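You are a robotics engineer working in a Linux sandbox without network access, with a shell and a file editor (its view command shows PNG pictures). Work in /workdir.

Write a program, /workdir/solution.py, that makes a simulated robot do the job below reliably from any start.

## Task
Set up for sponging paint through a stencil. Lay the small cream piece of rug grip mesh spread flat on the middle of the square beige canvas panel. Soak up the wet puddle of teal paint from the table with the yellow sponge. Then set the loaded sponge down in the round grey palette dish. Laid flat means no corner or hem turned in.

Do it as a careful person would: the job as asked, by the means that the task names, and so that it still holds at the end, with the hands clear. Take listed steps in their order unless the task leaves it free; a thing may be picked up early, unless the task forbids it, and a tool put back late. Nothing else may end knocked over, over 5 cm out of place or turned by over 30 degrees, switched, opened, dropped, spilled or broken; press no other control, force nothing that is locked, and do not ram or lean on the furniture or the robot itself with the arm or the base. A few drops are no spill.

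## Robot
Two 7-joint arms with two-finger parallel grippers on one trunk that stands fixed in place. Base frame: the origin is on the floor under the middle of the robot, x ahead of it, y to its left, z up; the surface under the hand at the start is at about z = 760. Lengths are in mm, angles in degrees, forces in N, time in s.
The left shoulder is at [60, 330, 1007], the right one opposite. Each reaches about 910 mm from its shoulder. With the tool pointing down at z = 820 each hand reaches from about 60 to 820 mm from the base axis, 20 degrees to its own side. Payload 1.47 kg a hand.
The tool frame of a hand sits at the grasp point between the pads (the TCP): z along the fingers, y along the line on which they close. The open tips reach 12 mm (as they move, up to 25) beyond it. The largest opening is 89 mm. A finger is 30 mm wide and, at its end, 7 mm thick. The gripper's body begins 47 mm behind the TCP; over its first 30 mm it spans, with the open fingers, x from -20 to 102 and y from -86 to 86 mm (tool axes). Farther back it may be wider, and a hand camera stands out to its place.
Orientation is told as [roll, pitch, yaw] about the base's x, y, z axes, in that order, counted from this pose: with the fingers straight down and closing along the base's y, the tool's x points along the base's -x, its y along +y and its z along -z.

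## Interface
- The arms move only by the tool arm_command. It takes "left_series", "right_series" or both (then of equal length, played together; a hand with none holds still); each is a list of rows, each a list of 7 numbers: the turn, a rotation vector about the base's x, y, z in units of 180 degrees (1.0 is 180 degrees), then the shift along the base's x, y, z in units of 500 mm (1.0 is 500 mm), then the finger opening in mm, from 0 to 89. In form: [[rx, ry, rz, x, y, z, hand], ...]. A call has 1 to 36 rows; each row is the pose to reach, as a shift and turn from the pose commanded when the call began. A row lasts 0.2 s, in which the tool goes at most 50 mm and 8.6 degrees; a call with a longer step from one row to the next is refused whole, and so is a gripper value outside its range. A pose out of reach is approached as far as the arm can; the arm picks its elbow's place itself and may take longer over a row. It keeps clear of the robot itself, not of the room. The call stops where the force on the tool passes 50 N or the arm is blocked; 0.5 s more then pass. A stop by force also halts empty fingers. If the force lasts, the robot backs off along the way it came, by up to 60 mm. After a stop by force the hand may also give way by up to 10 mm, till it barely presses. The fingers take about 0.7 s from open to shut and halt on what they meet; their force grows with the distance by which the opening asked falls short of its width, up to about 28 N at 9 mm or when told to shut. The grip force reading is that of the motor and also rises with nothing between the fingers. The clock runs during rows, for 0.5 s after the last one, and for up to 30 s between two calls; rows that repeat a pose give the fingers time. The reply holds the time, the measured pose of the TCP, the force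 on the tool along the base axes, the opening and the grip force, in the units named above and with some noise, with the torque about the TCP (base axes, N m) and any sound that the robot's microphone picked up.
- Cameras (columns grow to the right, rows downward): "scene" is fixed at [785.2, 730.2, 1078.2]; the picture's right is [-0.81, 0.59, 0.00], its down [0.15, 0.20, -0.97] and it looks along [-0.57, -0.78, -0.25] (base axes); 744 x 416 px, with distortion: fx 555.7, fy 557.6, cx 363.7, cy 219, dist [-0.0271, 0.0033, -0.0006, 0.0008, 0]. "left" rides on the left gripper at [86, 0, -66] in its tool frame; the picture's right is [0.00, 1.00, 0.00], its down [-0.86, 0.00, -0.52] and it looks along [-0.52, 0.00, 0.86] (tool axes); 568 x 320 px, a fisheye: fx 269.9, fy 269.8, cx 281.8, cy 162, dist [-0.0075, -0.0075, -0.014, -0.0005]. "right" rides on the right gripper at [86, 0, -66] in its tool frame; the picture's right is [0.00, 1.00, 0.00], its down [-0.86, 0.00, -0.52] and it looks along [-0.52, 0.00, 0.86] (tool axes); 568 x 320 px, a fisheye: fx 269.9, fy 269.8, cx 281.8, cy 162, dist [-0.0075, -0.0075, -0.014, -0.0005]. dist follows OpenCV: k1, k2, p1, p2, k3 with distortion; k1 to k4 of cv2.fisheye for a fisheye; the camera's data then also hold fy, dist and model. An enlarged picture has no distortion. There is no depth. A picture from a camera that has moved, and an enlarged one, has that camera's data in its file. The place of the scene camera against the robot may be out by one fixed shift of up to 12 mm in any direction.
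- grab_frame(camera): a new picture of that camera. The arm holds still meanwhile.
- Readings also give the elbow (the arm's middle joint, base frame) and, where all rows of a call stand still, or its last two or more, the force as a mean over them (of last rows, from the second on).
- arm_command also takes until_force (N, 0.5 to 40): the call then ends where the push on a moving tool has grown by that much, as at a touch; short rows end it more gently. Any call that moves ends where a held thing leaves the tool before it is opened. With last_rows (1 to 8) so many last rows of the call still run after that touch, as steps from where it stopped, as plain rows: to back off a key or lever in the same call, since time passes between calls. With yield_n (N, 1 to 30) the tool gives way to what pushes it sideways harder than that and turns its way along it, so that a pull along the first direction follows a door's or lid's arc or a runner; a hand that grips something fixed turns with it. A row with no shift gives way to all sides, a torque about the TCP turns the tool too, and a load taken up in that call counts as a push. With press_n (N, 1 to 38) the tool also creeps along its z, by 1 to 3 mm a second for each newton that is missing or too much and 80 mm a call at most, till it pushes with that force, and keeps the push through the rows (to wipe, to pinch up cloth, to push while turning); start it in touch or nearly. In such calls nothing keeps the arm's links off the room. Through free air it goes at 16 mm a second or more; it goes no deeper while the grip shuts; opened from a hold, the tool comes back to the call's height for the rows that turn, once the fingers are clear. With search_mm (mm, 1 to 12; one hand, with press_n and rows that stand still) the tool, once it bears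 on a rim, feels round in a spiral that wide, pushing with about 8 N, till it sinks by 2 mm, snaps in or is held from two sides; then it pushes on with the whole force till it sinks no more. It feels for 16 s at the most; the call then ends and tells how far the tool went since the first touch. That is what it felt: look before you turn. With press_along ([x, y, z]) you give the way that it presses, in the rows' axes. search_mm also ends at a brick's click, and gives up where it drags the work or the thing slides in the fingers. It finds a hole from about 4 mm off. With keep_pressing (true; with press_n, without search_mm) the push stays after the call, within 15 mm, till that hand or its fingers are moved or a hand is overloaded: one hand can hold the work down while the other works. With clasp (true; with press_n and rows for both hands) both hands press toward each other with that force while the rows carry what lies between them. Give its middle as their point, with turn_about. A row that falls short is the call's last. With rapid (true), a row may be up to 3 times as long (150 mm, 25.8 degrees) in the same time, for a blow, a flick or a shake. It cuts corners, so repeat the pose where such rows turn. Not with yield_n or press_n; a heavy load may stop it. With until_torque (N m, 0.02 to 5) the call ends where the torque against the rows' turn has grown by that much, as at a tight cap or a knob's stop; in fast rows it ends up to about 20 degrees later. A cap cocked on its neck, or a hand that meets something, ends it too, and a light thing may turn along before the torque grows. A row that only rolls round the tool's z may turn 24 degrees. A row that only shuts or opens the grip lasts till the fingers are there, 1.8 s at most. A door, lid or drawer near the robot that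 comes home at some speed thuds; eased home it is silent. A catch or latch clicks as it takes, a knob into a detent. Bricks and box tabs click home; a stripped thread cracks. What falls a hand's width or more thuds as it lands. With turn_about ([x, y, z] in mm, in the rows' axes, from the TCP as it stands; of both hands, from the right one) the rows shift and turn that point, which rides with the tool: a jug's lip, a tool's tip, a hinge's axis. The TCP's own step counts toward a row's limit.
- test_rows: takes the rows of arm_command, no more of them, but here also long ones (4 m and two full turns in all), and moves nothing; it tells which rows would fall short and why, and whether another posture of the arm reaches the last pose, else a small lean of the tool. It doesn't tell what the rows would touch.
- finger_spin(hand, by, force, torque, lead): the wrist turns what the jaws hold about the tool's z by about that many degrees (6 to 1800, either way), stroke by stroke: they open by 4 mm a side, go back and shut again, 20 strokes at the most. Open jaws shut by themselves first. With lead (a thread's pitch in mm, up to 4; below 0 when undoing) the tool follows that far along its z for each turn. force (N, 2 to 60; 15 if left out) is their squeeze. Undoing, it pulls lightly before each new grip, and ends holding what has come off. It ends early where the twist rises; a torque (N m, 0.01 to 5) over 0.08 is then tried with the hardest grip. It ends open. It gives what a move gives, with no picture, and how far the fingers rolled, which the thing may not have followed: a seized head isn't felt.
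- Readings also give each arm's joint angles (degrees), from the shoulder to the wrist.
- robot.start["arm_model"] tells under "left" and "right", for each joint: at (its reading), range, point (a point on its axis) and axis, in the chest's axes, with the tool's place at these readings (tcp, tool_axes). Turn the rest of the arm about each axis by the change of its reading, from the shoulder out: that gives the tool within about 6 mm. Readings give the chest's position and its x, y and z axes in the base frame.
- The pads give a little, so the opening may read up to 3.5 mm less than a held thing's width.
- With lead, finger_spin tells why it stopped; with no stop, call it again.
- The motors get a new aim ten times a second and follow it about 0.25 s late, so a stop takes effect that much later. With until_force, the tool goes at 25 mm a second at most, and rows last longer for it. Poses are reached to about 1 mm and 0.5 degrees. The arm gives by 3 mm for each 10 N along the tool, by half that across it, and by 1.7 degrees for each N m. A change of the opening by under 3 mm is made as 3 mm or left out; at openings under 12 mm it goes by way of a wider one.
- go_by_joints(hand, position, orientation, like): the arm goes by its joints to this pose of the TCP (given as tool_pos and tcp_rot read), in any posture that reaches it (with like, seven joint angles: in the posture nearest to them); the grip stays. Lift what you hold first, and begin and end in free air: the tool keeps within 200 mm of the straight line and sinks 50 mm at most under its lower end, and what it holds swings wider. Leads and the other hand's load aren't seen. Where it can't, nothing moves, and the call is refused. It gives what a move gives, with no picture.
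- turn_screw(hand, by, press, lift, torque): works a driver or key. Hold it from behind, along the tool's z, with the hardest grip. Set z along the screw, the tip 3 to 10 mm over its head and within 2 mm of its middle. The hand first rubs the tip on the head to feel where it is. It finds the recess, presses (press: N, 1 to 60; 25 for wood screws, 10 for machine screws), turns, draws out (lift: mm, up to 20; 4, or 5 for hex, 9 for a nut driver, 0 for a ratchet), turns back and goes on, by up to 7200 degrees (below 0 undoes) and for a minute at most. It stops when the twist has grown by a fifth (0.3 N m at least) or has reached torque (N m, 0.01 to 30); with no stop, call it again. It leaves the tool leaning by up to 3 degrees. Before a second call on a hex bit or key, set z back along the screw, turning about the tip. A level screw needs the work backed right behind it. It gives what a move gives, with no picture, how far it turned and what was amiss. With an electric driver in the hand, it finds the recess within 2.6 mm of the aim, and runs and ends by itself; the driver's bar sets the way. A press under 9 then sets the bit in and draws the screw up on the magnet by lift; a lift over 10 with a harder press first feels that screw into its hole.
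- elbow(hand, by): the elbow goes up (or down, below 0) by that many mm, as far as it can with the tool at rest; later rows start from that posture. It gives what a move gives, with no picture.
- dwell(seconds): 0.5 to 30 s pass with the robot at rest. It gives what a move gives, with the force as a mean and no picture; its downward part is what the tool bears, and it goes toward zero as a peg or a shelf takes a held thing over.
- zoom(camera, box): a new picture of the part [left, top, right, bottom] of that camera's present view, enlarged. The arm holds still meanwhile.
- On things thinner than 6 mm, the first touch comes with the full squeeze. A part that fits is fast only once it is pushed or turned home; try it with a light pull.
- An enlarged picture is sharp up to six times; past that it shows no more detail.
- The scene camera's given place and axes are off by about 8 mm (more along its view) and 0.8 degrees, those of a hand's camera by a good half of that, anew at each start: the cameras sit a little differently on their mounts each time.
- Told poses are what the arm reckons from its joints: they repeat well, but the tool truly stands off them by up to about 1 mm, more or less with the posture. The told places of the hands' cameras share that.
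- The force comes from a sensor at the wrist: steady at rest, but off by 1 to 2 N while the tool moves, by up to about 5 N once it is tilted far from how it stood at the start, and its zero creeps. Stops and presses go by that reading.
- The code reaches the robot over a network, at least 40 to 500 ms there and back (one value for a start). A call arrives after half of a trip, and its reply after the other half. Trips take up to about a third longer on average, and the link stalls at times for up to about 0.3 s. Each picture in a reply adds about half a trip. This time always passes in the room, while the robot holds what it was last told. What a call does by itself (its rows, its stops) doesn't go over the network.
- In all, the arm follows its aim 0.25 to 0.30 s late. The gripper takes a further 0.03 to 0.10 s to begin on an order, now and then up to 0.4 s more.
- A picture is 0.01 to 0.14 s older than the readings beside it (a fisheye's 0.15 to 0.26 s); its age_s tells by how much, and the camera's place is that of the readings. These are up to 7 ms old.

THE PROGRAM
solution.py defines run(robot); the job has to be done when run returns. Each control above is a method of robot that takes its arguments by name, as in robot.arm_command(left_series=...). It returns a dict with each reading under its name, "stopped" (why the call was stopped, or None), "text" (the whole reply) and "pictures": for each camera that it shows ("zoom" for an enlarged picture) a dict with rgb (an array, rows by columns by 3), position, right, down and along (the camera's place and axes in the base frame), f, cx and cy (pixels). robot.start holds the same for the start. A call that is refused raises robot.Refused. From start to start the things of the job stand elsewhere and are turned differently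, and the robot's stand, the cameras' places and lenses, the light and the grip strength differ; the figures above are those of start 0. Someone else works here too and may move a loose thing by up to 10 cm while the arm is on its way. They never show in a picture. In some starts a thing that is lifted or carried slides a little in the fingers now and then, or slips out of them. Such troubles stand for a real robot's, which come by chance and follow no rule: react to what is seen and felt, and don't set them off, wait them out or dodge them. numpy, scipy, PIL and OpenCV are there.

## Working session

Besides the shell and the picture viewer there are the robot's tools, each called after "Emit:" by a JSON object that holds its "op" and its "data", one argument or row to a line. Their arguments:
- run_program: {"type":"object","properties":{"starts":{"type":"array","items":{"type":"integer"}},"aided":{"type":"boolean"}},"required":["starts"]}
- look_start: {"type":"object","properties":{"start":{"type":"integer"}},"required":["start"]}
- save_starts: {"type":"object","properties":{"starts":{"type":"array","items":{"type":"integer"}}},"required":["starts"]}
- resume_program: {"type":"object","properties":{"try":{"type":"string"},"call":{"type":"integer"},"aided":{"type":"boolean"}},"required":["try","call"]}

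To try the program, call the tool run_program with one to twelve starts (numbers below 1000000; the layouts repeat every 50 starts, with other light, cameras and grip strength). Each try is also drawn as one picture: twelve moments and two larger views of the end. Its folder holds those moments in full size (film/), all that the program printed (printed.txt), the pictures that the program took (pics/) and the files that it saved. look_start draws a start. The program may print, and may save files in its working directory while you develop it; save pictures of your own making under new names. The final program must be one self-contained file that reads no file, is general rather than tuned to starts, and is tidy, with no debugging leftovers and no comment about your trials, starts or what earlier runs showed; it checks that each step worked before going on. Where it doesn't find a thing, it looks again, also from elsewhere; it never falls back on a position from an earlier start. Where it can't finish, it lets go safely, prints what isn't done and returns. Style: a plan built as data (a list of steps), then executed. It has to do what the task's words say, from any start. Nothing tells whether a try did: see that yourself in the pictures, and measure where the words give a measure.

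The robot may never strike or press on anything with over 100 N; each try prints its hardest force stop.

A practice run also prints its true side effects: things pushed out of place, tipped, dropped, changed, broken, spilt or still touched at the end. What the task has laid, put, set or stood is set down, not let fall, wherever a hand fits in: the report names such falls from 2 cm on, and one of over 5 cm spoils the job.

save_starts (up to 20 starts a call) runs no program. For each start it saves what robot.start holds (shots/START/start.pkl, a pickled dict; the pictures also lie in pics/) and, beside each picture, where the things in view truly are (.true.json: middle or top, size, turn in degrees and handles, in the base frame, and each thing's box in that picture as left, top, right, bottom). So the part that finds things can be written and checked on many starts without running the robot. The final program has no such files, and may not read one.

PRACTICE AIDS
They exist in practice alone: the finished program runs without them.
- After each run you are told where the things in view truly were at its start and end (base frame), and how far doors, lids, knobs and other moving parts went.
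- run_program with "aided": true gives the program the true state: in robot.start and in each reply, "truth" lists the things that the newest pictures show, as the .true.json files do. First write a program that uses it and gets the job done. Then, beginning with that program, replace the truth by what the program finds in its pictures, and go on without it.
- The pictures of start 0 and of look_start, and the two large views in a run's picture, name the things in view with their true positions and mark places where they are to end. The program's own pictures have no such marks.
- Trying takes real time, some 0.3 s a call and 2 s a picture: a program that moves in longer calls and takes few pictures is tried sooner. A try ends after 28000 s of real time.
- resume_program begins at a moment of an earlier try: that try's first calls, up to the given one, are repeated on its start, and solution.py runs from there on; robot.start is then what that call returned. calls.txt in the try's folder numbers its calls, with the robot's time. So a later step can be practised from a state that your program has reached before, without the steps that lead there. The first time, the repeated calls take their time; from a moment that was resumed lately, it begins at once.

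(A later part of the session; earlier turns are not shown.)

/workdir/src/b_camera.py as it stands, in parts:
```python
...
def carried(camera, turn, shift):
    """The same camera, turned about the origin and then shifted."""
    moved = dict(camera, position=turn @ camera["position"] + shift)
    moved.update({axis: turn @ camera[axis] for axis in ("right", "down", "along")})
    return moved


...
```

```bash
cd /workdir && cat src/c_find.py src/d_arm.py
```

```text
# ---------------------------------------------------------------- finding things

def rectangle(length, width, yaw):
    corners = np.array([[1, 1], [-1, 1], [-1, -1], [1, -1]]) * [length / 2, width / 2]
    return corners @ np.array([unit(yaw), unit(yaw + 90)])


def best_fit(view, evidence, outline, yaws, band=10.0):
    """Lays a convex outline(yaw) where it has evidence inside and none around it.

    Gives the spot, and how well the visible parts agree with it (1 at best).
    """
    votes = (np.clip(evidence, 0, 1) - 0.5) * view.seen
    best = None
    for yaw in yaws:
        corners = outline(yaw)
        radius = int((abs(corners).max() + band) / view.step) + 2
        inside = np.zeros((2 * radius + 1,) * 2, np.uint8)
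        hull = cv2.convexHull(np.int32((corners[:, ::-1] / view.step + radius) * 16))
        cv2.fillConvexPoly(inside, hull, 1, shift=4)
        ring = view.grown(inside, band) & (inside == 0)
        weights = inside / inside.sum() - ring / ring.sum()
        scores = signal.fftconvolve(votes, weights[::-1, ::-1], mode="same")
        cell = np.unravel_index(scores.argmax(), scores.shape)
        if best is None or scores[cell] > best[0]:
            best = scores[cell], cell, yaw, inside > 0, ring
    _, (row, column), yaw, inside, ring = best
    window = np.s_[row:row + len(ring), column:column + len(ring)]
    seen, votes = (np.pad(image, len(ring) // 2)[window] for image in (view.seen, votes))
    agreement = 0.0
    if min(seen[inside].mean(), seen[ring].mean()) > 0.5:
        agreement = votes[inside & seen].mean() - votes[ring & seen].mean()
    return Spot(view.xy[row, column], float(yaw), None), agreement


def ramp(value, middle, width):
    return np.clip(0.5 + (value - middle) / width, 0, 1)


def find_canvas(camera, centre, half):
    def fit(centre, half, step, yaws):
        view = TopView(camera, TABLE_Z + CANVAS_HEIGHT, centre, half, step)
        green, blue = view.smooth(view.green, 1.0), view.smooth(view.blue, 1.0)
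        cream = np.minimum.reduce([ramp(green + blue, 0.19, 0.1), ramp(green, 0.075, 0.05),
                                   ramp(blue, 0.04, 0.06), ramp(view.light, -0.3, 0.2),
                                   ramp(-green, -0.38, 0.06), ramp(green - blue, -0.11, 0.04)])
        return best_fit(view, cream, lambda yaw: rectangle(CANVAS_SIDE, CANVAS_SIDE, yaw), yaws)

    spot, _ = fit(centre, half, 3.0, range(-45, 45, 6))
    spot, agreement = fit(spot.xy, 125, 1.0, spot.yaw + np.arange(-4, 5, 2))
    return spot if agreement > 0.78 else None


def find_dish(camera, centre, half):
    rim = np.array([unit(angle) for angle in range(0, 360, 6)]) * DISH_WIDTH / 2

    def fit(centre, half, step):
        view = TopView(camera, TABLE_Z + DISH_HEIGHT, centre, half, step)
        green, blue = view.smooth(view.green, 1.0), view.smooth(view.blue, 1.0)
        grey = np.minimum.reduce([ramp(blue, 0.2, 0.08), ramp(green, 0.11, 0.06),
                                  ramp(view.light, -0.6, 0.2), ramp(blue - green, -0.02, 0.06)])
        view.seen &= ~view.grown(view.opened(yellowness(view) > 0.5, 10), 3)
        return best_fit(view, grey, lambda yaw: rim, [0])

    spot, _ = fit(centre, half, 3.0)
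    spot, agreement = fit(spot.xy, 100, 1.0)
    return spot if agreement > 0.75 else None


def yellowness(view):
    green, blue = view.smooth(view.green, 1.2), view.smooth(view.blue, 1.2)
    return np.minimum.reduce([ramp(1.7 * green - blue, 0.16, 0.08), ramp(-blue, -0.03, 0.06),
                              ramp(view.light, -0.75, 0.2)])


def find_sponge(camera, centre, half, floor=TABLE_Z):
    """Fits the outline of the sponge's top together with the sides that face the camera."""
    top = floor + SPONGE_HEIGHT
    shrink = (camera["position"][2] - top) / (camera["position"][2] - floor - 3)

    def fit(centre, half, step, yaws, near):
        view = TopView(camera, top, centre, half, step)

        def outline(yaw):
            face = np.vstack([rectangle(SPONGE_LENGTH, SPONGE_WIDTH - 7, yaw),
                              rectangle(SPONGE_LENGTH - 7, SPONGE_WIDTH, yaw)])
            if near is None:
                return face
            return np.vstack([face, face * shrink + (view.eye[:2] - near) * (1 - shrink)])

        return best_fit(view, view.closed(yellowness(view), 12), outline, yaws, band=7.0)

    spot, _ = fit(centre, half, 2.5, range(-90, 90, 15), None)
    spot, _ = fit(spot.xy, 70, 1.5, range(-90, 90, 6), spot.xy)
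    spot, agreement = fit(spot.xy, 60, 0.7, spot.yaw + np.arange(-5, 6), spot.xy)
    return spot if agreement > 0.62 else None


def strand_direction(xy, ripple):
    """The direction of a square grid in these samples, and its share of their contrast."""
    ripple = ripple - ripple.mean()
    rates = 2j * np.pi / (MESH_PITCH * np.array([0.95, 1.0, 1.05]))

    def share(yaw):
        power = sum((abs(np.exp(np.outer(rates, xy @ unit(yaw + turn))) @ ripple) ** 2).max()
                    for turn in (0, 90))
        return 2 * power / (len(xy) * (ripple ** 2).sum())

    rough = max(range(0, 90, 4), key=share)
    yaw = max(rough + np.arange(-3, 3.1, 0.5), key=share)
    return float(yaw), share(yaw)


def mesh_in(view):
    """The patch of fine, regular grid in a view.

    The yaw runs along its length, toward the edge with the loose strand ends;
    the size holds the grid's two sides and how fully it fills that rectangle.
    """
    light = view.smooth(view.light, 0.7)
    ripple = (light - view.smooth(light, 3.0)) * view.seen
    texture = view.smooth(view.closed(light, 11) - view.opened(light, 11), 1.0) * view.seen
    found = []
    for rough in view.blobs(view.opened(texture > 0.06, 16) > 0, 900):
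        plain = rough & (texture > 0.5 * np.median(texture[rough]))
        for patch in view.blobs(view.opened(plain, 14) > 0, 900):
            area = patch.sum() * view.step ** 2
            if area < 2 * MESH_LENGTH * MESH_WIDTH and view.sees_all_of(patch):
                yaw, share = strand_direction(view.xy[patch], ripple[patch])
                found.append((share, yaw, view.xy[patch]))
    share, yaw, xy = max(found, key=lambda item: item[0], default=(0, 0, None))
    if share < 0.2:
        return None

    def extent(yaw):
        axes = np.array([unit(yaw), unit(yaw + 90)])
        low, high = np.percentile(xy @ axes.T, [5, 95], axis=0)
        return (low + high) / 2 @ axes, (high - low) / 0.89

    def fringe(yaw):
        centre, sides = extent(yaw)
        along, across = (view.xy - centre) @ unit(yaw), (view.xy - centre) @ unit(yaw + 90)
        strip = (abs(along - sides[0] / 2 - 2) < 1.5) & (abs(across) < sides[1] / 2)
        return abs(ripple[strip] @ np.exp(2j * np.pi * across[strip] / MESH_PITCH))

    yaw = max(yaw + np.arange(0, 360, 90), key=fringe)
    centre, sides = extent(yaw)
    filled = len(xy) * view.step ** 2 / sides.prod()
    return Spot(centre + 2 * unit(yaw), float(yaw), (*sides, filled))


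def find_mesh(camera, centre, half, floor=TABLE_Z):
    spot = mesh_in(TopView(camera, floor + 1.5, centre, half, 1.0))
    return spot and mesh_in(TopView(camera, floor + 1.5, spot.xy, 65, 0.5))


def find_puddle(camera, centre, half):
    """The broad patch of teal, lamp glare on it included; its size is its outline."""
    view = TopView(camera, TABLE_Z, centre, half, 1.5)
    green, blue = view.smooth(view.green, 1.2), view.smooth(view.blue, 1.2)
    teal = (green > 0.36) & (blue > 0.15) & (view.light > -0.3) & view.seen
    glare = (green > 0.15) & (blue > 0.22) & (view.light > 0.25) & view.seen
    best, most = None, 500.0
    for patch in view.blobs(view.opened(teal | glare, 20) > 0, 1500):
        area, teal_area = patch.sum() * view.step ** 2, (patch & teal).sum() * view.step ** 2
        if area < 12000 and teal_area > most and view.sees_all_of(patch):
            best, most = view.xy[patch], teal_area
    if best is None:
        return None
    return Spot(best.mean(0), 0.0, cv2.convexHull(np.float32(best))[:, 0])


def teal_points(camera, centre):
    """The square millimetres of table round a place that show teal, even as a thin film."""
    view = TopView(camera, TABLE_Z, centre, 90, 1.0)
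    green, blue = (view.smooth(image, 0.6) for image in (view.green, view.blue))
    green, blue = (image - np.median(image[view.seen]) for image in (green, blue))
    teal = (green - 0.7 * blue > 0.06) & (blue > 0.05) & (view.light > -0.6)
    return view.xy[teal & view.seen]


def mesh_between_fingers(camera):
    """Whether the folded mesh stands out before the fingertips, for a camera in the tool frame."""
    light = np.log(cv2.GaussianBlur(camera["rgb"][..., 2].astype(np.float32), (0, 0), 1.0) + 4)
    edges = abs(cv2.Sobel(light, cv2.CV_32F, 1, 0)) / 8
    ahead = box_pixels(camera, [24, -12, 24], [30, 12, 40])
    beside = box_pixels(camera, [24, -36, 24], [30, 36, 40])
    beside &= ~box_pixels(camera, [20, -22, 20], [34, 22, 44])
    return np.percentile(edges[ahead], 85) > 2 * np.percentile(edges[beside], 60) + 0.005


def sponge_between_fingers(camera):
    """Whether yellow fills the gap between the fingers, for a camera in the tool frame."""
    pixels = camera["rgb"][box_pixels(camera, [-12, -10, 12], [20, 10, 20])]
    red, green, blue = np.log((pixels + 4.0) / (camera["table"] + 4)).T
    return np.median(1.7 * (green - red) - (blue - green)) > 0.12


# ---------------------------------------------------------------- the arms

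LOADS = {None: None,
         "mesh": ([-34, -17, 8], [34, 17, 48]),
         "sponge": ([-36, -25, 3], [36, 25, 42])}


class Arm:
    """One arm with its gripper and its camera."""

    def __init__(self, robot, readings, name):
        self.robot, self.readings, self.name = robot, readings, name
        self.opening = OPEN
        self.load = None
        self.table = None
        self.mounting = None

    def reading(self, what):
        return self.readings[f"{self.name}_{what}"]

    @property
    def position(self):
        return np.array(self.reading("tool_pos"), float)

    @property
    def angles(self):
        return np.array(self.reading("tcp_rot"), float)

    @property
    def yaw(self):
        return self.angles[2]

    def spare_reach(self, xy, z=TABLE_Z):
        return REACH - 0.3 * max(0.0, z - 860) - distance(xy, SHOULDER[self.name])

    def within_reach(self, xy, z):
        inward = unit(heading(SHOULDER[self.name] - xy))
        return xy + inward * max(0.0, -self.spare_reach(xy, z))

    def easy_yaw(self, xy, turn=40):
        """A yaw over this place that leaves the wrist room to turn both ways."""
        return heading(xy - SHOULDER[self.name]) + SIDE[self.name] * turn

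    def grasp_yaw(self, spot):
        """Of the two ways to close across a thing's width, the one that the wrist allows."""
        near = nearest_turn(spot.yaw, self.yaw, 180)
        if abs(near - self.easy_yaw(spot.xy, 82)) < 98:
            return near
        return nearest_turn(spot.yaw, self.easy_yaw(spot.xy, 82), 180)

    def play(self, rows, **options):
        """Runs rows of [turn, shift, opening] and tells why they stopped, if they did."""
        rows = [[float(value) for value in row] for row in rows]
        reply = self.robot.arm_command(**{f"{self.name}_series": rows}, **options)
        self.readings.update(reply)
        self.opening = rows[-1][6]
        return reply["stopped"]

    def rows_to(self, position, angles, opening, stride):
        start = Rotation.from_euler("xyz", self.angles, degrees=True)
        shift, swing = position - self.position, angles - self.angles
        count = int(np.clip(np.ceil(np.linalg.norm(shift) / stride), 1, 36))
        count = max(count, int(np.ceil(np.linalg.norm(swing) / 7.5)))
        rows = []
        for part in np.arange(1, count + 1) / count:
            turn = Rotation.from_euler("xyz", self.angles + swing * part, degrees=True)
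            rows.append([*(turn * start.inv()).as_rotvec() / np.pi, *shift * part / 500, opening])
        return rows

    def move(self, xy=None, z=None, yaw=None, pitch=0.0, opening=None, stride=None, slack=3.0):
        """Goes in a straight line to a pose, and makes sure that it got there."""
        position = self.position
        position[:2] = position[:2] if xy is None else xy
        position[2] = position[2] if z is None else z
        angles = np.array([0.0, pitch, self.yaw if yaw is None else yaw])
        opening = self.opening if opening is None else opening
        stride = stride or (25 if self.load else 42)
        for _ in range(3):
            stopped = self.play(self.rows_to(position, angles, opening, stride))
            if stopped:
                raise Trouble(f"the {self.name} arm {stopped}")
            if distance(position, self.position) < slack and distance(angles, self.angles) < slack:
                return
        raise Trouble(f"the {self.name} arm cannot reach {position.round()}")

    def travel(self, xy, z, yaw, pitch=0.0):
        """Rises first if need be, then goes over a place, or as near to it as it reaches."""
        if self.position[2] < min(z, CLEAR_Z) - 5:
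            self.move(z=min(z, CLEAR_Z), slack=10)
        self.move(self.within_reach(xy, z), z, yaw, pitch, None if self.load else OPEN, slack=10)

    def touch_down(self, lowest, force):
        """Sinks slowly until it meets something, and gives the height at which it did."""
        goal = np.r_[self.position[:2], lowest]
        angles = np.array([0.0, 0.0, self.yaw])
        if not self.play(self.rows_to(goal, angles, self.opening, 2.5), until_force=force):
            raise Trouble(f"the {self.name} hand met nothing below it")
        return self.position[2]

    def fingers(self, openings, **options):
        self.play([[0, 0, 0, 0, 0, 0, opening] for opening in openings], **options)

    def picture(self):
        """A new picture, with the camera in the tool frame."""
        reply = self.robot.grab_frame(camera=self.name)
        self.readings.update(reply)
        axes = self.axes()
        camera = carried(reply["pictures"][self.name], axes.T, -axes.T @ self.position)
        if self.table is None:
            self.table = table_colour(camera["rgb"])
        camera["table"] = self.table
        gap = self.reading("finger_gap")
        if self.mounting is None and gap > OPEN - 1:
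            self.mounting = mounting_error(camera)
        if self.mounting is not None:
            camera = remounted(camera, self.mounting)
        camera["clear"] = clear_pixels(camera, gap, LOADS[self.load])
        return camera

    def axes(self):
        return Rotation.from_euler("xyz", self.angles, degrees=True).as_matrix() @ TOOL_DOWN

    def look(self):
        """A new picture, with the camera in the base frame; a load must still be in the hand."""
        camera = self.picture()
        if self.load and not self.still_holds(camera):
            lost, self.load = self.load, None
            raise Trouble(f"the {lost} is not in the {self.name} hand")
        return carried(camera, self.axes(), self.position)

    def still_holds(self, camera):
        if self.load == "mesh":
            return mesh_between_fingers(camera)
        return self.reading("grasp_force") > 1.0 and sponge_between_fingers(camera)
```

```bash
cd /workdir && cat src/e_job.py src/z_debug.py; cat tile.py vis.py t1.py summ.py
```

```text
# ---------------------------------------------------------------- the job

FINDERS = {"mesh": find_mesh, "canvas": find_canvas, "sponge": find_sponge,
           "dish": find_dish, "puddle": find_puddle}
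RADIUS = {"mesh": 42, "canvas": 100, "sponge": 38, "dish": 68, "puddle": 48}

# Poses from which a hand overlooks the table: x, y to its own side, z, pitch.
LOOKOUTS = ((375, 230, 1085, 9), (400, 420, 1060, 15), (470, 90, 1040, 20), (330, 90, 1040, 15))
REST = (330, 430, 1060)


class Job:
    """The two arms, and what has been seen of the table."""

    def __init__(self, robot):
        readings = dict(robot.start)
        self.arms = {name: Arm(robot, readings, name) for name in ("right", "left")}
        self.places = {}
        self.felt_table = TABLE_Z
        self.paint_outline = None
        self.dry_stains = np.zeros((0, 2))
        self.table_clean = False

    def holder(self, thing):
        return next((arm for arm in self.arms.values() if arm.load == thing), None)

    def rest(self, arm):
        xy = np.array([REST[0], SIDE[arm.name] * REST[1]], float)
        if distance(arm.position, [*xy, REST[2]]) > 15:
            arm.travel(xy, REST[2], arm.easy_yaw(xy, 15))

    def make_way_for(self, arm):
        self.rest(self.arms[OTHER[arm.name]])

    def floor_under(self, xy):
        """The height of what bears a thing at this place."""
        canvas, dish = self.places.get("canvas"), self.places.get("dish")
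        if canvas:
            offset = xy - canvas.xy
            if max(abs(offset @ unit(canvas.yaw + turn)) for turn in (0, 90)) < CANVAS_SIDE / 2:
                return TABLE_Z + CANVAS_HEIGHT
        if dish and distance(xy, dish.xy) < DISH_WIDTH / 2:
            return TABLE_Z + DISH_FLOOR
        return TABLE_Z

    def spot(self, camera, thing, centre, half):
        """Finds a thing in a picture and notes its place."""
        found = FINDERS[thing](camera, centre, half)
        if found and thing in ("mesh", "sponge") and self.floor_under(found.xy) > TABLE_Z:
            found = FINDERS[thing](camera, found.xy, 70, self.floor_under(found.xy))
        if found:
            self.places[thing] = found
        return found

    def search(self, things):
        """Looks over the whole table, from one lookout after another, until all are found."""
        missing = list(things)
        for number, (x, y, z, pitch) in enumerate(LOOKOUTS):
            cameras = []
            for arm in sorted(self.arms.values(), key=lambda arm: -SIDE[arm.name] * arm.position[1],
                              reverse=True):
                if number > 0:
                    self.make_way_for(arm)
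                arm.travel(np.array([x, SIDE[arm.name] * y], float), z, 0.0, pitch)
                cameras.append(arm.look())
            for thing in list(missing):
                views = []
                for camera in cameras:
                    below = np.array([460.0, camera["position"][1]])
                    if self.spot(camera, thing, below, np.array([270, 440])):
                        views.append((distance(self.places[thing].xy, below), self.places[thing]))
                if views:
                    self.places[thing] = min(views, key=lambda view: view[0])[1]
                    missing.remove(thing)
            if not missing:
                return
        raise Trouble("nowhere to be seen: " + ", ".join(missing))

    def locate(self, arm, thing, z, yaw):
        """Looks at a thing from over its last known place, and farther afield if it is gone."""
        last = self.places[thing].xy
        for rise, pitch, half in ((0, 0, 140), (60, 25, 220)):
            arm.travel(last, z + rise, yaw, pitch)
            if self.spot(arm.look(), thing, last, half):
                return self.places[thing]
        self.search([thing])
        self.make_way_for(arm)
        return self.places[thing]

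    def settle_over(self, arm, thing, z, yaw_for):
        """Follows a thing until two looks agree; gives its spot, or None if it is out of reach."""
        for _ in range(5):
            before = self.places[thing]
            yaw = yaw_for(before)
            spot = self.locate(arm, thing, z, yaw)
            if arm.spare_reach(spot.xy) < 0:
                return None
            overhead = distance(arm.position, [*spot.xy, z]) < 15
            if overhead and distance(spot.xy, before.xy) < 8 and abs(yaw_for(spot) - yaw) < 10:
                return spot
        raise Trouble(f"the {thing} does not stay in view")

    def clearance(self, points, things):
        return min(np.linalg.norm(points - self.places[thing].xy, axis=-1).min() - RADIUS[thing]
                   for thing in things if thing in self.places)

    def free_spot(self, thing, arms):
        """A bare place in line with the things on the table that these arms all reach."""
        ends = self.places["canvas"].xy, self.places["dish"].xy
        spots = [xy + [shift, 0] for xy in np.linspace(*ends, 40) for shift in (-25, 0, 25)]
        spots = [xy for xy in spots if all(arm.spare_reach(xy) > 40 for arm in arms)]
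        if not spots:
            raise Trouble(f"no place to set the {thing} down")
        return max(spots, key=lambda xy: self.clearance(xy, set(self.places) - {thing}))

    def carry(self, arm, goal, yaw):
        """Takes the load toward a place, bearing away from the paint and from other things."""
        start, z = arm.position[:2], CARRY_Z[arm.load]
        others = {"sponge", "puddle"} - {arm.load} if arm.load == "mesh" else {"mesh"}

        def route(bow):
            return [start + (goal - start) * part + [bow, 0] for part in (0.25, 0.75)]

        def merit(bow):
            corners = [start, *route(bow), goal]
            line = np.vstack([np.linspace(a, b, 12) for a, b in zip(corners, corners[1:])])
            stretch = min(0.0, *(arm.spare_reach(xy) - 5 for xy in route(bow)))
            return min(self.clearance(line, others), 45) - 0.05 * bow + 10 * stretch

        bow = max((0, 30, 60, 90), key=merit) if distance(start, goal) > 200 else 0
        if bow:
            for xy in route(bow):
                arm.travel(xy, z, (arm.yaw + yaw) / 2)
        arm.travel(goal, z, yaw)

    def take(self, thing, goals, grasp, set_down):
        """Gets a thing into a hand that reaches all its goals, by way of the other if need be."""
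        for _ in range(4):
            stops = [self.places[name].xy for name in goals]
            able = [arm for arm in self.arms.values() if min(map(arm.spare_reach, stops)) > 0]
            if not able:
                raise Trouble(f"no one arm reaches the {' and the '.join(goals)}")
            wanted = max(able, key=lambda arm: min(map(arm.spare_reach, stops)))
            arm = self.holder(thing)
            if arm in able:
                return
            if arm:
                xy = self.free_spot(thing, self.arms.values())
                self.carry(arm, xy, arm.easy_yaw(xy))
                set_down(self, arm)
                continue
            xy = self.places[thing].xy
            arm = wanted if wanted.spare_reach(xy) > 0 else self.arms[OTHER[wanted.name]]
            if arm.spare_reach(xy) < 0:
                raise Trouble(f"the {thing} is out of reach")
            self.make_way_for(arm)
            if self.settle_over(arm, thing, LOOK_Z, arm.grasp_yaw):
                spot = self.settle_over(arm, thing, CLOSE_LOOK_Z[thing], arm.grasp_yaw)
                if spot:
                    grasp(self, arm, spot)
        if not self.holder(thing):
            raise Trouble(f"the {thing} was not picked up")


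def survey(job):
    job.search(["canvas", "dish", "mesh", "sponge", "puddle"])


def all_found(job):
    return set(job.places) == set(FINDERS)


def pinch_mesh(job, arm, spot):
    """Gathers a loose fold along the mesh's middle; a tight one would leave a crease."""
    floor = job.floor_under(spot.xy)
    arm.move(spot.xy, floor + TIP + 12, arm.grasp_yaw(spot), opening=MESH_SPAN, slack=1.5)
    touch = arm.touch_down(floor + TIP - 12, 2.0)
    if touch > floor + TIP + 10:
        raise Trouble("something is in the way over the mesh")
    job.felt_table = touch - TIP - 2.0 - (floor - TABLE_Z)
    arm.fingers([MESH_SPAN] * 3 + [20, 15, MESH_HOLD, MESH_HOLD], press_n=5)
    arm.load = "mesh"
    arm.move(z=CARRY_Z["mesh"], stride=12)


def release_mesh(job, arm):
    """Brings the hanging edges down to the surface and lets the fold spring open on it."""
    xy = arm.position[:2]
    floor = job.floor_under(xy) + job.felt_table - TABLE_Z
    arm.move(z=floor + MESH_HANG, stride=8, slack=1.5)
    arm.load = None
    job.places["mesh"] = Spot(xy, arm.yaw, None)
    arm.fingers([14, 17, 20, 24, 30, 36])
    arm.move(z=floor + 90, stride=15)


def pick_up_mesh(job):
    job.take("mesh", ["canvas"], pinch_mesh, release_mesh)


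def holds_mesh(job):
    return job.holder("mesh").look() is not None


def lay_mesh(job):
    arm = job.holder("mesh")

    def square_with(canvas):
        return nearest_turn(canvas.yaw, arm.easy_yaw(canvas.xy, 30), 90)

    job.carry(arm, job.places["canvas"].xy, square_with(job.places["canvas"]))
    canvas = job.settle_over(arm, "canvas", CARRY_Z["mesh"], square_with)
    if not canvas:
        raise Trouble("the canvas is out of this arm's reach")
    arm.move(canvas.xy, yaw=square_with(canvas), slack=1.5)
    release_mesh(job, arm)


def nearest_arm(job, thing):
    arm = max(job.arms.values(), key=lambda arm: arm.spare_reach(job.places[thing].xy))
    job.make_way_for(arm)
    return arm


def mesh_is_laid(job):
    arm = nearest_arm(job, "canvas")
    yaw = nearest_turn(job.places["canvas"].yaw, arm.easy_yaw(job.places["canvas"].xy, 30), 90)
    canvas = job.locate(arm, "canvas", LOOK_Z, yaw)
    mesh = job.locate(arm, "mesh", LOOK_Z - 40, yaw)
    along, across, filled = mesh.size
    flat = min(along, across) > MESH_WIDTH - 3 and filled > 0.94
    return flat and distance(mesh.xy, canvas.xy) < 12


def grip_sponge(job, arm, spot):
    """Takes the sponge lightly by its sides, the fingertips well above its underside."""
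    floor = job.floor_under(spot.xy)
    arm.move(spot.xy, yaw=arm.grasp_yaw(spot), opening=SPONGE_SPAN, slack=2.0)
    arm.move(z=floor + SPONGE_HANG, stride=12)
    arm.fingers([44, 38, SPONGE_HOLD, SPONGE_HOLD])
    arm.load = "sponge"
    arm.move(z=CARRY_Z["sponge"], stride=12)


def lower_sponge(arm, floor):
    """Brings the sponge down until it bears on the surface at that height."""
    arm.move(z=floor + SPONGE_HANG + 14, stride=10)
    return arm.touch_down(floor + TIP, 1.5)


def release_sponge(job, arm):
    xy = arm.position[:2]
    floor = job.floor_under(xy)
    lower_sponge(arm, floor)
    arm.load = None
    job.places["sponge"] = Spot(xy, arm.yaw, None)
    arm.fingers([38, 44, 50, SPONGE_SPAN])
    arm.move(z=floor + 90, stride=15)


def pick_up_sponge(job):
    job.take("sponge", ["dish"] if job.table_clean else ["puddle", "dish"],
             grip_sponge, release_sponge)


def holds_sponge(job):
    return job.holder("sponge").look() is not None


def look_at_paint(job, arm, side):
    """A picture of the puddle's place, past one side of the held sponge."""
    xy = job.places["puddle"].xy
    yaw = arm.easy_yaw(xy)
    arm.travel(xy + 25 * unit(yaw) + side * 90 * unit(yaw + 90), CARRY_Z["sponge"], yaw)
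    return arm.look()


def wiping_path(outline, yaw):
    """Overlapping lanes along the fingers' closing line: over the paint, then wider and back."""
    axes = np.array([unit(yaw), unit(yaw + 90)])
    low, high = (outline @ axes.T).min(0), (outline @ axes.T).max(0)
    middle = (low + high) / 2
    path, way = [middle], 1
    for order, margin in ((1, np.array([8, 14])), (-1, np.array([16, 30]))):
        half = np.maximum((high - low) / 2 + margin - [SPONGE_LENGTH / 2, SPONGE_WIDTH / 2], 8)
        for lane in np.linspace(-half[0], half[0], int(np.ceil(half[0] / 14)) + 1)[::order]:
            path += [middle + [lane, -way * half[1]], middle + [lane, way * half[1]]]
            way = -way
    return np.array(path + [middle]) @ axes


def wipe(arm, outline):
    path = wiping_path(outline, arm.yaw)
    arm.move(path[0])
    z = lower_sponge(arm, TABLE_Z) - WIPE_SQUASH
    if z < TABLE_Z + TIP + 2:
        raise Trouble("the sponge has ridden up between the fingers")
    arm.fingers([SPONGE_HOLD] * 5)
    for xy in path[1:]:
        arm.move(xy, z, stride=7, slack=5)
    arm.move(z=CARRY_Z["sponge"], stride=10)


def soak_up_paint(job):
    if job.table_clean:
        return
    arm = job.holder("sponge")
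    if job.paint_outline is None:
        side = np.sign((arm.position[:2] - job.places["puddle"].xy) @ unit(arm.yaw + 90)) or 1
        camera = look_at_paint(job, arm, side)
        job.spot(camera, "puddle", job.places["puddle"].xy, 110)
        job.paint_outline = job.places["puddle"].size
        teal = teal_points(camera, job.places["puddle"].xy)
        job.dry_stains = teal[~near(teal, job.paint_outline, 25)]
    wipe(arm, job.paint_outline)


def near(points, outline, margin):
    hull = cv2.convexHull(np.float32(outline))
    return np.array([cv2.pointPolygonTest(hull, tuple(map(float, xy)), True) > -margin
                     for xy in points], bool)


def paint_is_gone(job):
    if not job.table_clean:
        arm, xy = job.holder("sponge"), job.places["puddle"].xy
        left = np.vstack([teal_points(look_at_paint(job, arm, side), xy) for side in (-1, 1)])
        if len(job.dry_stains) and len(left):
            left = left[spatial.KDTree(job.dry_stains).query(left)[0] > 8]
        job.table_clean = len(left) < 30
        if not job.table_clean:
            job.paint_outline = left
    return job.table_clean


def set_sponge_in_dish(job):
    arm = job.holder("sponge")

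    def easy(dish):
        return arm.easy_yaw(dish.xy, 30)

    job.carry(arm, job.places["dish"].xy, easy(job.places["dish"]))
    dish = job.settle_over(arm, "dish", CARRY_Z["sponge"], easy)
    if not dish:
        raise Trouble("the dish is out of this arm's reach")
    arm.move(dish.xy, slack=2.0)
    release_sponge(job, arm)


def sponge_is_in_dish(job):
    arm = nearest_arm(job, "dish")
    yaw = arm.easy_yaw(job.places["dish"].xy, 30)
    dish = job.locate(arm, "dish", LOOK_Z, yaw)
    sponge = job.locate(arm, "sponge", LOOK_Z, yaw)
    return distance(sponge.xy, dish.xy) < 18


def clear_hands(job):
    for arm in job.arms.values():
        job.rest(arm)


def hands_are_clear(job):
    return all(arm.position[2] > CLEAR_Z and not arm.load for arm in job.arms.values())


# Each step is done and then checked; if either goes wrong, the plan goes on from `again`.
Step = namedtuple("Step", "name do check again")
PLAN = [
    Step("find the things", survey, all_found, "find the things"),
    Step("pick up the mesh", pick_up_mesh, holds_mesh, "pick up the mesh"),
    Step("lay the mesh flat on the middle of the canvas", lay_mesh, mesh_is_laid,
         "pick up the mesh"),
    Step("pick up the sponge", pick_up_sponge, holds_sponge, "pick up the sponge"),
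    Step("soak up the puddle", soak_up_paint, paint_is_gone, "pick up the sponge"),
    Step("set the sponge down in the dish", set_sponge_in_dish, sponge_is_in_dish,
         "pick up the sponge"),
    Step("clear the hands", clear_hands, hands_are_clear, "clear the hands"),
]
MOST_SETBACKS = 5


def recover(job):
    """After a setback: lifts a low hand and sees whether its load is still there."""
    for arm in job.arms.values():
        if arm.position[2] < CARRY_Z.get(arm.load, CLEAR_Z) - 5:
            arm.move(z=CARRY_Z.get(arm.load, CLEAR_Z), stride=12, slack=10)
        if arm.load and not arm.still_holds(arm.picture()):
            arm.load = None


def give_up(job):
    """Sets down whatever is held and takes the hands away."""
    for arm in job.arms.values():
        if arm.load:
            xy = job.free_spot(arm.load, [arm])
            job.carry(arm, xy, arm.easy_yaw(xy))
            (release_mesh if arm.load == "mesh" else release_sponge)(job, arm)
    clear_hands(job)


def run(robot):
    job = Job(robot)
    names = [step.name for step in PLAN]
    setbacks = dict.fromkeys(names, 0)
    index, shaken = 0, False
    while index < len(PLAN) and max(setbacks.values()) <= MOST_SETBACKS:
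        step = PLAN[index]
        try:
            if shaken:
                recover(job)
            step.do(job)
            if not step.check(job):
                raise Trouble("the check failed")
            print(f"done: {step.name}")
            index, shaken = index + 1, False
        except (Trouble, robot.Refused) as trouble:
            print(f"setback: {step.name}: {trouble}")
            setbacks[step.name] += 1
            index, shaken = names.index(step.again), True
    if index < len(PLAN):
        try:
            recover(job)
            give_up(job)
        except (Trouble, robot.Refused) as trouble:
            print(f"could not tidy up: {trouble}")
        print("not done: " + "; ".join(names[index:]))


# ---- development logging
_truth = {}
def _note(r):
    for t in (r.get('truth') or []):
        _truth[t['name'] + ('_top' if 'top' in t else '')] = t
_N = {'mesh': 'rug grip mesh', 'canvas': 'canvas panel', 'sponge': 'sponge', 'dish': 'palette'}
_play, _picture, _spot, _holds, _teal = Arm.play, Arm.picture, Job.spot, Arm.still_holds, teal_points
import pickle
_count = [0]
def play(self, rows, **o):
    r = _play(self, rows, **o)
    g = self.reading
    print(f"   {self.readings['time_s']} {self.name[0]} n{len(rows)} {o or ''} {g('tool_pos')} {g('tcp_rot')} F{g('ft_force')} gap {g('finger_gap')} gf {g('grasp_force')} {r or ''}")
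    return r
def picture(self):
    c = _picture(self); _note(self.readings); _count[0] += 1
    pickle.dump(dict(cam=c, axes=self.axes(), pos=self.position, load=self.load, name=self.name, truth=self.readings.get('truth'), gap=self.reading('finger_gap'), gf=self.reading('grasp_force')), open(f'p{_count[0]:03d}.pkl', 'wb'))
    m = _truth.get('rug grip mesh')
    extra = ''
    if m and self.load == 'mesh':
        extra = f"mesh {m['centre']} top {m['top_z']} low {[k[2] for k in m['own_corners']]}"
    if self.load == 'sponge' and 'sponge' in _truth:
        extra = f"sponge rel {((np.array(_truth['sponge']['centre']) - self.position) @ self.axes()).round(1)}"
    print(f"   PIC {_count[0]} {self.name} {extra}")
    return c
def spot(self, camera, thing, centre, half):
    f = _spot(self, camera, thing, centre, half)
    t = _truth.get(_N.get(thing))
    e = '' if not (f and t) else f"err {(f.xy - t['centre'][:2]).round(1)} top {t.get('top_z')}"
    print('   SPOT', thing, f and (f.xy.round(1).tolist(), round(f.yaw, 1), np.round(f.size, 2).tolist() if thing == 'mesh' else ''), e)
    return f
def holds(self, camera):
    r = _holds(self, camera); print('   HOLDS', self.load, r); return r
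def teal_points(camera, centre):
    r = _teal(camera, centre); print('   TEAL', len(r)); return r
Arm.play, Arm.picture, Job.spot, Arm.still_holds = play, picture, spot, holds
import sys,cv2,numpy as np
out=sys.argv[1]; cols=int(sys.argv[2]); w=int(sys.argv[3]); fs=sys.argv[4:]
ims=[]
h=int(w*0.62)
for f in fs:
    im=cv2.imread(f)
    if im is None: continue
    k=min(w/im.shape[1],h/im.shape[0]); im=cv2.resize(im,None,fx=k,fy=k,interpolation=cv2.INTER_AREA if k<1 else cv2.INTER_CUBIC)
    t=np.zeros((h,w,3),np.uint8); t[:im.shape[0],:im.shape[1]]=im[:h,:w]
    cv2.putText(t,'/'.join(f.split('/')[-2:])[-28:],(3,14),0,0.45,(0,0,255),1); ims.append(t)
while len(ims)%cols: ims.append(np.zeros((h,w,3),np.uint8))
cv2.imwrite(out,np.vstack([np.hstack(ims[i:i+cols]) for i in range(0,len(ims),cols)]))
import pickle,sys,json,time
exec(''.join(open(f'src/{n}.py').read() for n in('a_head','b_camera','c_find')))
def rpy(r,p,y): return Rotation.from_euler('xyz',[r,p,y],degrees=True)
def mkcam(pic,pos,rot,gap,err=None,load=None):
    R=rpy(*rot).as_matrix()@TOOL_DOWN; t=np.array(pos)
    c=carried(pic,R.T,-R.T@t); c['table']=table_colour(c['rgb'])
    if err is None: err=mounting_error(c)
    c=remounted(c,err); c['clear']=clear_pixels(c,gap,load)
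    return carried(c,R,t),err
exec(open('vis.py').read())
from summ import truth
np.set_printoptions(precision=1,suppress=True,linewidth=200)
E={}
for i in range(int(sys.argv[1]),int(sys.argv[2])):
    s=pickle.load(open(f'shots/{i}/start.pkl','rb')); d=truth(i); m=np.array(d['rug grip mesh']['centre'][:2])
    for h in('left','right'):
        t0=time.time()
        c,err=mkcam(s['pictures'][h],s[h+'_tool_pos'],s[h+'_tcp_rot'],89)
        out=f'{i:2d} {h[0]}'
        for n,f,T in[('mesh',find_mesh,d['rug grip mesh']),('canvas',find_canvas,d['canvas panel']),('sponge',find_sponge,d['sponge']),('dish',find_dish,d.get('palette')),('puddle',find_puddle,{'centre':m+[-49,-168]})]:
            r=f(c,np.array([460,s[h+'_tool_pos'][1]]),np.array([260,480]))
            if r is None: out+=f' | {n} -'; continue
            e=r.xy-T['centre'][:2] if T else r.xy
            ex=''
            if n=='mesh': ex=f' {nearest_turn(r.yaw+11,0,180):.0f} {r.size[0]:.0f}x{r.size[1]:.0f} {r.size[2]:.2f}'
            if n=='sponge':
                q=np.array(T['corners'])[:,:2]; v=max([q[1]-q[0],q[2]-q[1]],key=np.linalg.norm); ex=f' {nearest_turn(r.yaw-heading(v),0,180):.0f}'
            out+=f' | {n} {e[0]:.0f},{e[1]:.0f}'+ex
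        print(out,f'{time.time()-t0:.1f}s')
import pickle,json,glob,sys,numpy as np
def truth(i):
    d={}
    for c in ['scene','left','right']:
        for t in json.load(open(f'shots/{i}/pics/000_{c}.true.json'))['things']:
            k=t['name']+('_top' if 'top' in t else '')
            d.setdefault(k,t)
    return d
if __name__=='__main__':
  for i in range(int(sys.argv[1]),int(sys.argv[2])):
    s=pickle.load(open(f'shots/{i}/start.pkl','rb'))
    d=truth(i)
    def sz(t):
        c=np.array(t['corners'])[:,:2]
        a=c[1]-c[0];b=c[2]-c[1]
        return round(np.linalg.norm(a)),round(np.linalg.norm(b)),round(np.degrees(np.arctan2(a[1],a[0])))
    g=lambda n:d.get(n,{})
    print(i,'L',s['left_tool_pos'],'R',s['right_tool_pos'],'cam',s['pictures']['scene']['position'], s['chest position'])
    for n in ['rug grip mesh','sponge']:
        if n in d: print('    ',n,d[n]['centre'],sz(d[n]),d[n]['top_z'],d[n].get('lies_open'))
    for n in ['canvas panel','palette']:
        if n in d: print('    ',n,d[n]['centre'],d[n]['size'],d[n]['yaw'])
    print('    ',[k for k in d if k not in ['rug grip mesh','sponge','canvas panel','palette','palette_top','canvas face_top']])
```

Emit:
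{"op": "run_program", "data": {
  "starts": [0],
  "aided": true
}}

```text
start 0: the program ran to its end; ended at 308 s after 206 calls; force stops 0; side effects: none; picture: runs/009_start0/film.png
truly, at the start (base frame, mm): rug grip mesh middle [445.0, 120.0, 761.0], its own corners [[422.0, 153.0, 761.0], [411.0, 98.0, 761.0], [472.0, 86.0, 761.0], [483.0, 141.0, 761.0]], 100% lying open; canvas face top [425.0, -360.0, 764.0], turned -90.0 degrees; sponge middle [307.0, -209.0, 774.0]; palette top [450.0, 328.0, 764.0], turned 55.0 degrees; brayer roller middle [600.0, -365.0, 775.0], turned to 0.3 degrees (shut 0.0, open 360.0); canvas panel middle [425.0, -360.0, 762.0], turned -90.0 degrees; brayer middle [595.0, -431.0, 771.0], turned 86.0 degrees; gear stamp middle [715.0, -355.0, 773.0], turned -86.0 degrees; clock stamp middle [710.0, -430.0, 773.0], turned -97.0 degrees; palette middle [450.0, 328.0, 769.0], turned 55.0 degrees; sepia ink pad lid middle [824.0, -385.0, 776.0], turned to -0.0 degrees (shut 0.0, open 170.0); sepia ink pad middle [827.0, -385.0, 767.0], turned -90.0 degrees; journal page middle [749.0, 18.0, 761.0], its own corners [[620.0, 109.0, 761.0], [631.0, -73.0, 761.0], [873.0, -63.0, 761.0], [870.0, 119.0, 761.0]], 100% lying open; craft mat middle [753.0, 10.0, 760.0], its own corners [[550.0, 262.0, 760.0], [550.0, -242.0, 760.0], [956.0, -242.0, 760.0], [956.0, 262.0, 760.0]], 100% lying open; plywood tag middle [845.0, -515.0, 761.0], turned -93.0 degrees
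truly, at the end (base frame, mm): rug grip mesh middle [423.0, -359.0, 765.0], its own corners [[393.0, -332.0, 765.0], [395.0, -388.0, 765.0], [457.0, -386.0, 765.0], [456.0, -330.0, 765.0]], 100% lying open; canvas face top [425.0, -360.0, 764.0], turned -90.0 degrees; sponge middle [307.0, -209.0, 774.0]; palette top [450.0, 328.0, 764.0], turned 55.0 degrees; canvas panel middle [425.0, -360.0, 762.0], turned -90.0 degrees; palette middle [450.0, 328.0, 769.0], turned 55.0 degrees; brayer middle [595.0, -431.0, 771.0], turned 86.0 degrees; brayer roller middle [600.0, -365.0, 775.0], turned to 0.3 degrees (shut 0.0, open 360.0)
truly, parts that move: brayer roller turns from 0 (shut) to 360 (open) degrees: 0.3 at the start, 0.3 to 0.3 on the way, 0.3 at the end; sepia ink pad lid turns from 0 (shut) to 170 (open) degrees: -0 at the start, -0 to -0 on the way, -0 at the end
1] gap 88.4 gf 0.1 
   PIC 68 right 
   SPOT mesh None 
   SPOT mesh None 
   261.8 r n4  [329.7, -90.8, 1038.8] [0.2, 14.2, 0.0] F[0.2, -0.2, -0.3] gap 88.4 gf 0.0 
   PIC 69 right 
   264.3 r n9  [330.7, -429.7, 1060.8] [0.3, 0.7, -35.5] F[0.1, 0.0, 0.4] gap 88.4 gf 0.1 
   266.7 l n9  [329.9, 89.5, 1040.0] [0.1, 15.0, 0.0] F[-0.2, 0.6, -0.8] gap 88.8 gf 0.0 
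   PIC 70 left 
   SPOT mesh None 
   SPOT mesh None 
setback: pick up the mesh: nowhere to be seen: mesh
   269.6 l n9  [329.6, 431.1, 1059.7] [-0.3, 0.0, 35.4] F[-0.7, -0.5, -0.5] gap 88.8 gf 0.0 
   271.5 r n7  [422.6, -360.0, 909.3] [-0.4, -0.6, -87.6] F[0.2, -0.1, 0.3] gap 88.4 gf 0.1 
   PIC 71 right 
   SPOT mesh None 
   273.1 r n4  [422.6, -360.2, 971.5] [0.3, 25.3, -87.2] F[-0.3, 0.5, 0.1] gap 88.4 gf 0.2 
   PIC 72 right 
   SPOT mesh None 
   276.2 r n12  [375.3, -230.1, 1084.3] [0.0, 9.0, -0.2] F[0.2, -0.1, 0.5] gap 88.4 gf 0.0 
   PIC 73 right 
   278.7 l n5  [375.1, 231.0, 1085.1] [0.0, 9.0, 0.1] F[-0.4, 0.2, 0.1] gap 88.8 gf 0.0 
   PIC 74 left 
   SPOT mesh None 
   SPOT mesh None 
   280.7 l n5  [329.8, 430.9, 1059.1] [0.0, 0.2, 35.4] F[0.1, 0.2, -0.2] gap 88.8 gf 0.0 
   282.3 r n5  [399.4, -421.0, 1059.8] [0.3, 14.9, -0.2] F[-0.3, 0.1, 0.1] gap 88.4 gf 0.1 
   PIC 75 right 
   284.3 r n6  [330.3, -429.2, 1060.3] [-0.4, -0.1, -35.2] F[0.1, -0.1, 0.5] gap 88.4 gf 0.1 
   286.9 l n6  [399.9, 418.9, 1059.4] [0.0, 14.9, 0.1] F[-0.2, 0.1, 0.1] gap 88.8 gf 0.1 
   PIC 76 left 
   SPOT mesh None 
   SPOT mesh None 
   289.6 l n9  [469.7, 89.8, 1040.2] [0.3, 20.1, 0.0] F[-0.1, 0.3, -0.1] gap 88.8 gf 0.1 
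   PIC 77 left 
   292.8 l n9  [331.0, 429.5, 1060.0] [-0.5, 0.0, 35.1] F[0.0, 0.1, -0.2] gap 88.8 gf 0.0 
   296.0 r n9  [469.7, -91.1, 1040.1] [-0.3, 20.2, -0.1] F[-0.2, 0.0, 0.3] gap 88.4 gf 0.1 
   PIC 78 right 
   SPOT mesh None 
   SPOT mesh None 
   298.4 r n4  [330.5, -88.9, 1040.0] [0.3, 15.0, 0.0] F[0.0, 0.0, 0.4] gap 88.4 gf 0.1 
   PIC 79 right 
   301.7 r n9  [330.0, -429.3, 1060.2] [0.1, 0.1, -35.3] F[0.1, 0.1, 0.5] gap 88.4 gf 0.1 
   304.9 l n9  [329.6, 90.4, 1040.7] [0.2, 14.8, 0.1] F[-0.1, 0.1, 0.2] gap 88.8 gf 0.0 
   PIC 80 left 
   SPOT mesh None 
   SPOT mesh None 
setback: pick up the mesh: nowhere to be seen: mesh
   308.3 l n9  [330.2, 429.6, 1059.7] [-0.1, 0.4, 35.4] F[-0.1, 0.2, 0.1] gap 88.8 gf 0.0 
not done: pick up the mesh; lay the mesh flat on the middle of the canvas; pick up the sponge; soak up the puddle; set the sponge down in the dish; clear the hands
```

```bash
cd /workdir && head -70 runs/009_start0/printed.txt; ls runs/009_start0 runs/009_start0/pics | head -30
```

```text
   1.3 l n3  [374.6, 230.5, 1085.5] [-0.1, 9.0, 0.0] F[0.1, 0.3, 0.2] gap 88.8 gf 0.1 
   PIC 1 left 
   3.3 r n5  [374.8, -229.9, 1084.9] [-0.2, 8.9, -0.1] F[0.1, -0.5, 0.1] gap 88.8 gf 0.1 
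   PIC 2 right 
   SPOT canvas None 
   SPOT canvas ([421.0, -358.7], 1.0, '') err [-4.   1.3] top None
   SPOT dish ([449.0, 325.9], 0.0, '') err [-1.  -2.1] top None
   SPOT dish None 
   SPOT mesh ([448.2, 117.5], 348.5, [57.98, 56.63, 0.99]) err [ 3.2 -2.5] top 761.0
   SPOT mesh ([443.1, 121.3], 348.5, [56.05, 56.27, 0.99]) err [-1.9  1.3] top 761.0
   SPOT sponge ([308.0, -213.8], 19.0, '') err [ 1.  -4.8] top 788.0
   SPOT sponge ([304.6, -209.5], 17.0, '') err [-2.4 -0.5] top 788.0
   SPOT puddle ([400.6, -52.4], 0.0, '') 
   SPOT puddle ([397.2, -48.7], 0.0, '') 
done: find the things
   6.2 l n5  [329.6, 430.9, 1059.8] [-0.2, 0.0, 35.4] F[0.0, 0.0, -0.2] gap 88.8 gf 0.0 
   9.2 r n10  [448.4, 117.3, 910.1] [0.1, 0.0, -11.5] F[-0.4, -0.2, 0.8] gap 88.8 gf 0.0 
   PIC 3 right 
   SPOT mesh ([449.9, 119.1], 348.5, [57.09, 55.6, 0.99]) err [ 4.9 -0.9] top 761.0
   10.6 r n3  [450.0, 119.1, 822.7] [0.1, 0.0, -11.5] F[0.1, 0.4, 0.4] gap 88.8 gf 0.0 
   PIC 4 right 
   SPOT mesh ([448.2, 120.1], 349.0, [57.89, 58.79, 0.98]) err [3.2 0.1] top 761.0
   11.8 r n1  [448.1, 119.9, 795.9] [0.1, 0.0, -11.2] F[-0.1, 0.0, 0.3] gap 26.0 gf 0.1 
   12.6 r n1  [448.2, 120.1, 798.4] [0.1, 0.0, -10.7] F[0.0, -0.1, 0.1] gap 26.0 gf 0.1 
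   14.4 r n10 {'until_force': 2.0} [448.4, 120.4, 788.0] [0.1, 0.0, -10.7] F[0.2, -0.4, 0.9] gap 26.0 gf 0.0 stopped in row 6 (right hand): the force on the tool changed by as much as was asked; the commanded pose now lies on the row's line, as far along as the tool got
   21.6 r n7 {'press_n': 5} [448.4, 120.8, 787.7] [0.3, -0.1, -10.6] F[-0.2, -0.4, 4.9] gap 10.8 gf 0.9 
   23.2 r n5  [447.2, 119.9, 834.4] [-0.3, 0.2, -10.6] F[-0.7, -0.3, 0.3] gap 10.4 gf 0.0 
   24.0 r n1  [448.9, 121.0, 836.4] [-0.1, -0.4, -10.6] F[-0.2, -0.2, 0.1] gap 10.4 gf 0.4 
   PIC 5 right mesh [447.0, 122.0, 807.0] top 820.0 low [798.0, 794.0, 793.0, 797.0]
   HOLDS mesh True
done: pick up the mesh
   26.0 r n6  [502.0, 1.8, 836.8] [0.0, 0.1, -5.0] F[-0.1, 0.0, 0.4] gap 10.4 gf 0.1 
   28.6 r n10  [487.9, -239.3, 837.2] [-0.2, 0.2, -1.9] F[-0.5, 0.3, 0.3] gap 10.4 gf 0.5 
   30.4 r n6  [420.8, -358.4, 837.0] [0.1, -0.1, 1.1] F[0.2, -0.1, 0.2] gap 10.4 gf 0.0 
   31.2 r n1  [421.7, -359.3, 837.1] [0.0, -0.1, 1.0] F[0.1, 0.0, 0.2] gap 10.4 gf 0.1 
   PIC 6 right mesh [420.0, -359.0, 809.0] top 822.0 low [799.0, 796.0, 795.0, 798.0]
   HOLDS mesh True
   SPOT canvas ([425.0, -359.7], 1.0, '') err [0.  0.3] top None
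   32.3 r n1  [425.0, -359.5, 837.1] [0.0, -0.1, 1.0] F[-0.3, 0.0, 0.5] gap 10.4 gf 0.0 
   33.7 r n4  [424.7, -359.4, 807.4] [0.0, 0.2, 1.0] F[0.2, -0.4, 0.4] gap 10.4 gf 0.6 
   36.0 r n6  [424.8, -359.3, 807.5] [0.1, 0.1, 1.0] F[0.2, -0.3, 0.5] gap 35.6 gf 0.0 
   37.4 r n4  [424.6, -359.8, 854.1] [0.0, 0.1, 1.0] F[0.1, -0.3, -0.1] gap 35.6 gf 0.1 
   38.1 r n1  [424.4, -360.0, 870.3] [0.0, 0.1, 1.1] F[-0.3, -0.1, 0.2] gap 35.6 gf 0.1 
   39.5 r n1  [425.4, -358.8, 910.5] [-0.2, -0.2, 0.5] F[0.1, -0.2, 0.3] gap 88.4 gf 0.0 
   PIC 7 right 
   SPOT canvas ([423.0, -360.7], -1.0, '') err [-2.  -0.7] top None
   40.4 r n1  [425.0, -360.3, 869.6] [0.0, 0.4, 1.0] F[-0.3, -0.1, 0.5] gap 88.4 gf 0.0 
   PIC 8 right 
   SPOT mesh ([423.1, -359.5], 1.5, [52.85, 50.62, 0.99]) err [ 0.1 -0.5] top 765.0
setback: lay the mesh flat on the middle of the canvas: the check failed
   41.5 r n1  [423.1, -358.6, 909.8] [0.2, -0.6, 1.6] F[0.2, -0.1, 0.1] gap 88.4 gf 0.0 
   PIC 9 right 
   SPOT mesh None 
   43.1 r n4  [423.5, -360.3, 970.7] [-0.1, 25.2, 1.6] F[0.2, -0.7, -0.4] gap 88.4 gf 0.1 
   PIC 10 right 
   SPOT mesh None 
   44.8 r n5  [373.7, -229.3, 1084.8] [0.1, 9.2, 0.1] F[-0.3, -0.2, -0.1] gap 88.4 gf 0.0 
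   PIC 11 right 
   46.5 l n5  [375.1, 228.9, 1084.7] [0.0, 9.2, 0.0] F[0.1, -0.1, 0.3] gap 88.8 gf 0.1 
   PIC 12 left 
   SPOT mesh None 
   SPOT mesh None 
   48.4 r n5  [329.3, -430.5, 1059.5] [0.2, -0.1, -35.6] F[-0.2, -0.1, 0.2] gap 88.4 gf 0.0 
   49.9 l n5  [400.6, 420.4, 1060.0] [-0.2, 14.8, -0.2] F[0.0, -0.5, 0.4] gap 88.8 gf 0.0 
   PIC 13 left 
   51.9 l n6  [329.4, 430.7, 1060.2] [0.2, 0.2, 35.5] F[0.1, -0.2, -0.2] gap 88.8 gf 0.0 
   53.6 r n6  [399.7, -420.9, 1059.9] [-0.2, 15.1, -0.3] F[-0.4, -0.3, 0.3] gap 88.4 gf 0.1 
   PIC 14 right 
   SPOT mesh None 
   SPOT mesh None 
runs/009_start0:
calls.txt
film
film.png
p001.pkl
p002.pkl
p003.pkl
p004.pkl
p005.pkl
p006.pkl
p007.pkl
p008.pkl
p009.pkl
p010.pkl
p011.pkl
p012.pkl
p013.pkl
p014.pkl
p015.pkl
p016.pkl
p017.pkl
p018.pkl
p019.pkl
p020.pkl
p021.pkl
p022.pkl
p023.pkl
p024.pkl
p025.pkl
p026.pkl
```

```bash
cd /workdir && cat > pk.py <<'E'
import pickle,sys,time
exec(''.join(open(f'src/{n}.py').read() for n in('a_head','b_camera','c_find','d_arm')))
np.set_printoptions(precision=2,suppress=True,linewidth=200)
import glob
def rundir(r): return glob.glob(f'runs/{int(r):03d}_*')[0]
def load(r,n):
    d=pickle.load(open(f'{rundir(r)}/p{int(n):03d}.pkl','rb'))
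    d['base']=carried(d['cam'],d['axes'],d['pos'])
    d['T']={t['name']+('_top' if 'top' in t else ''):t for t in (d['truth'] or [])}
    return d
def sheet(out,ims,cols,k=1.0):
    h=max(i.shape[0] for i in ims); w=max(i.shape[1] for i in ims); L=[]
    for im in ims:
        if im.ndim==2: im=np.dstack([im]*3)
        t=np.zeros((h,w,3),np.uint8); t[:im.shape[0],:im.shape[1]]=im; L.append(t)
    while len(L)%cols: L.append(np.zeros((h,w,3),np.uint8))
    S=np.vstack([np.hstack(L[i:i+cols]) for i in range(0,len(L),cols)])
    if k!=1: S=cv2.resize(S,None,fx=k,fy=k,interpolation=cv2.INTER_AREA if k<1 else cv2.INTER_CUBIC)
    cv2.imwrite(out,S[...,::-1])
def label(im,t):
    im=np.ascontiguousarray(im).copy(); cv2.putText(im,str(t),(3,14),0,0.5,(255,0,0),1); return im
if __name__=='__main__':
    ims=[]
    for a in sys.argv[2:]:
        r,n=a.split(':')
        for k in n.split(','): ims.append(label(load(r,k)['cam']['rgb'],f'{r}:{k}'))
    sheet('v/t.png',ims,int(sys.argv[1]))
E
python3 pk.py 3 9:3,4,5,6,7,8,9,10,11
```

```text
(no output)
```

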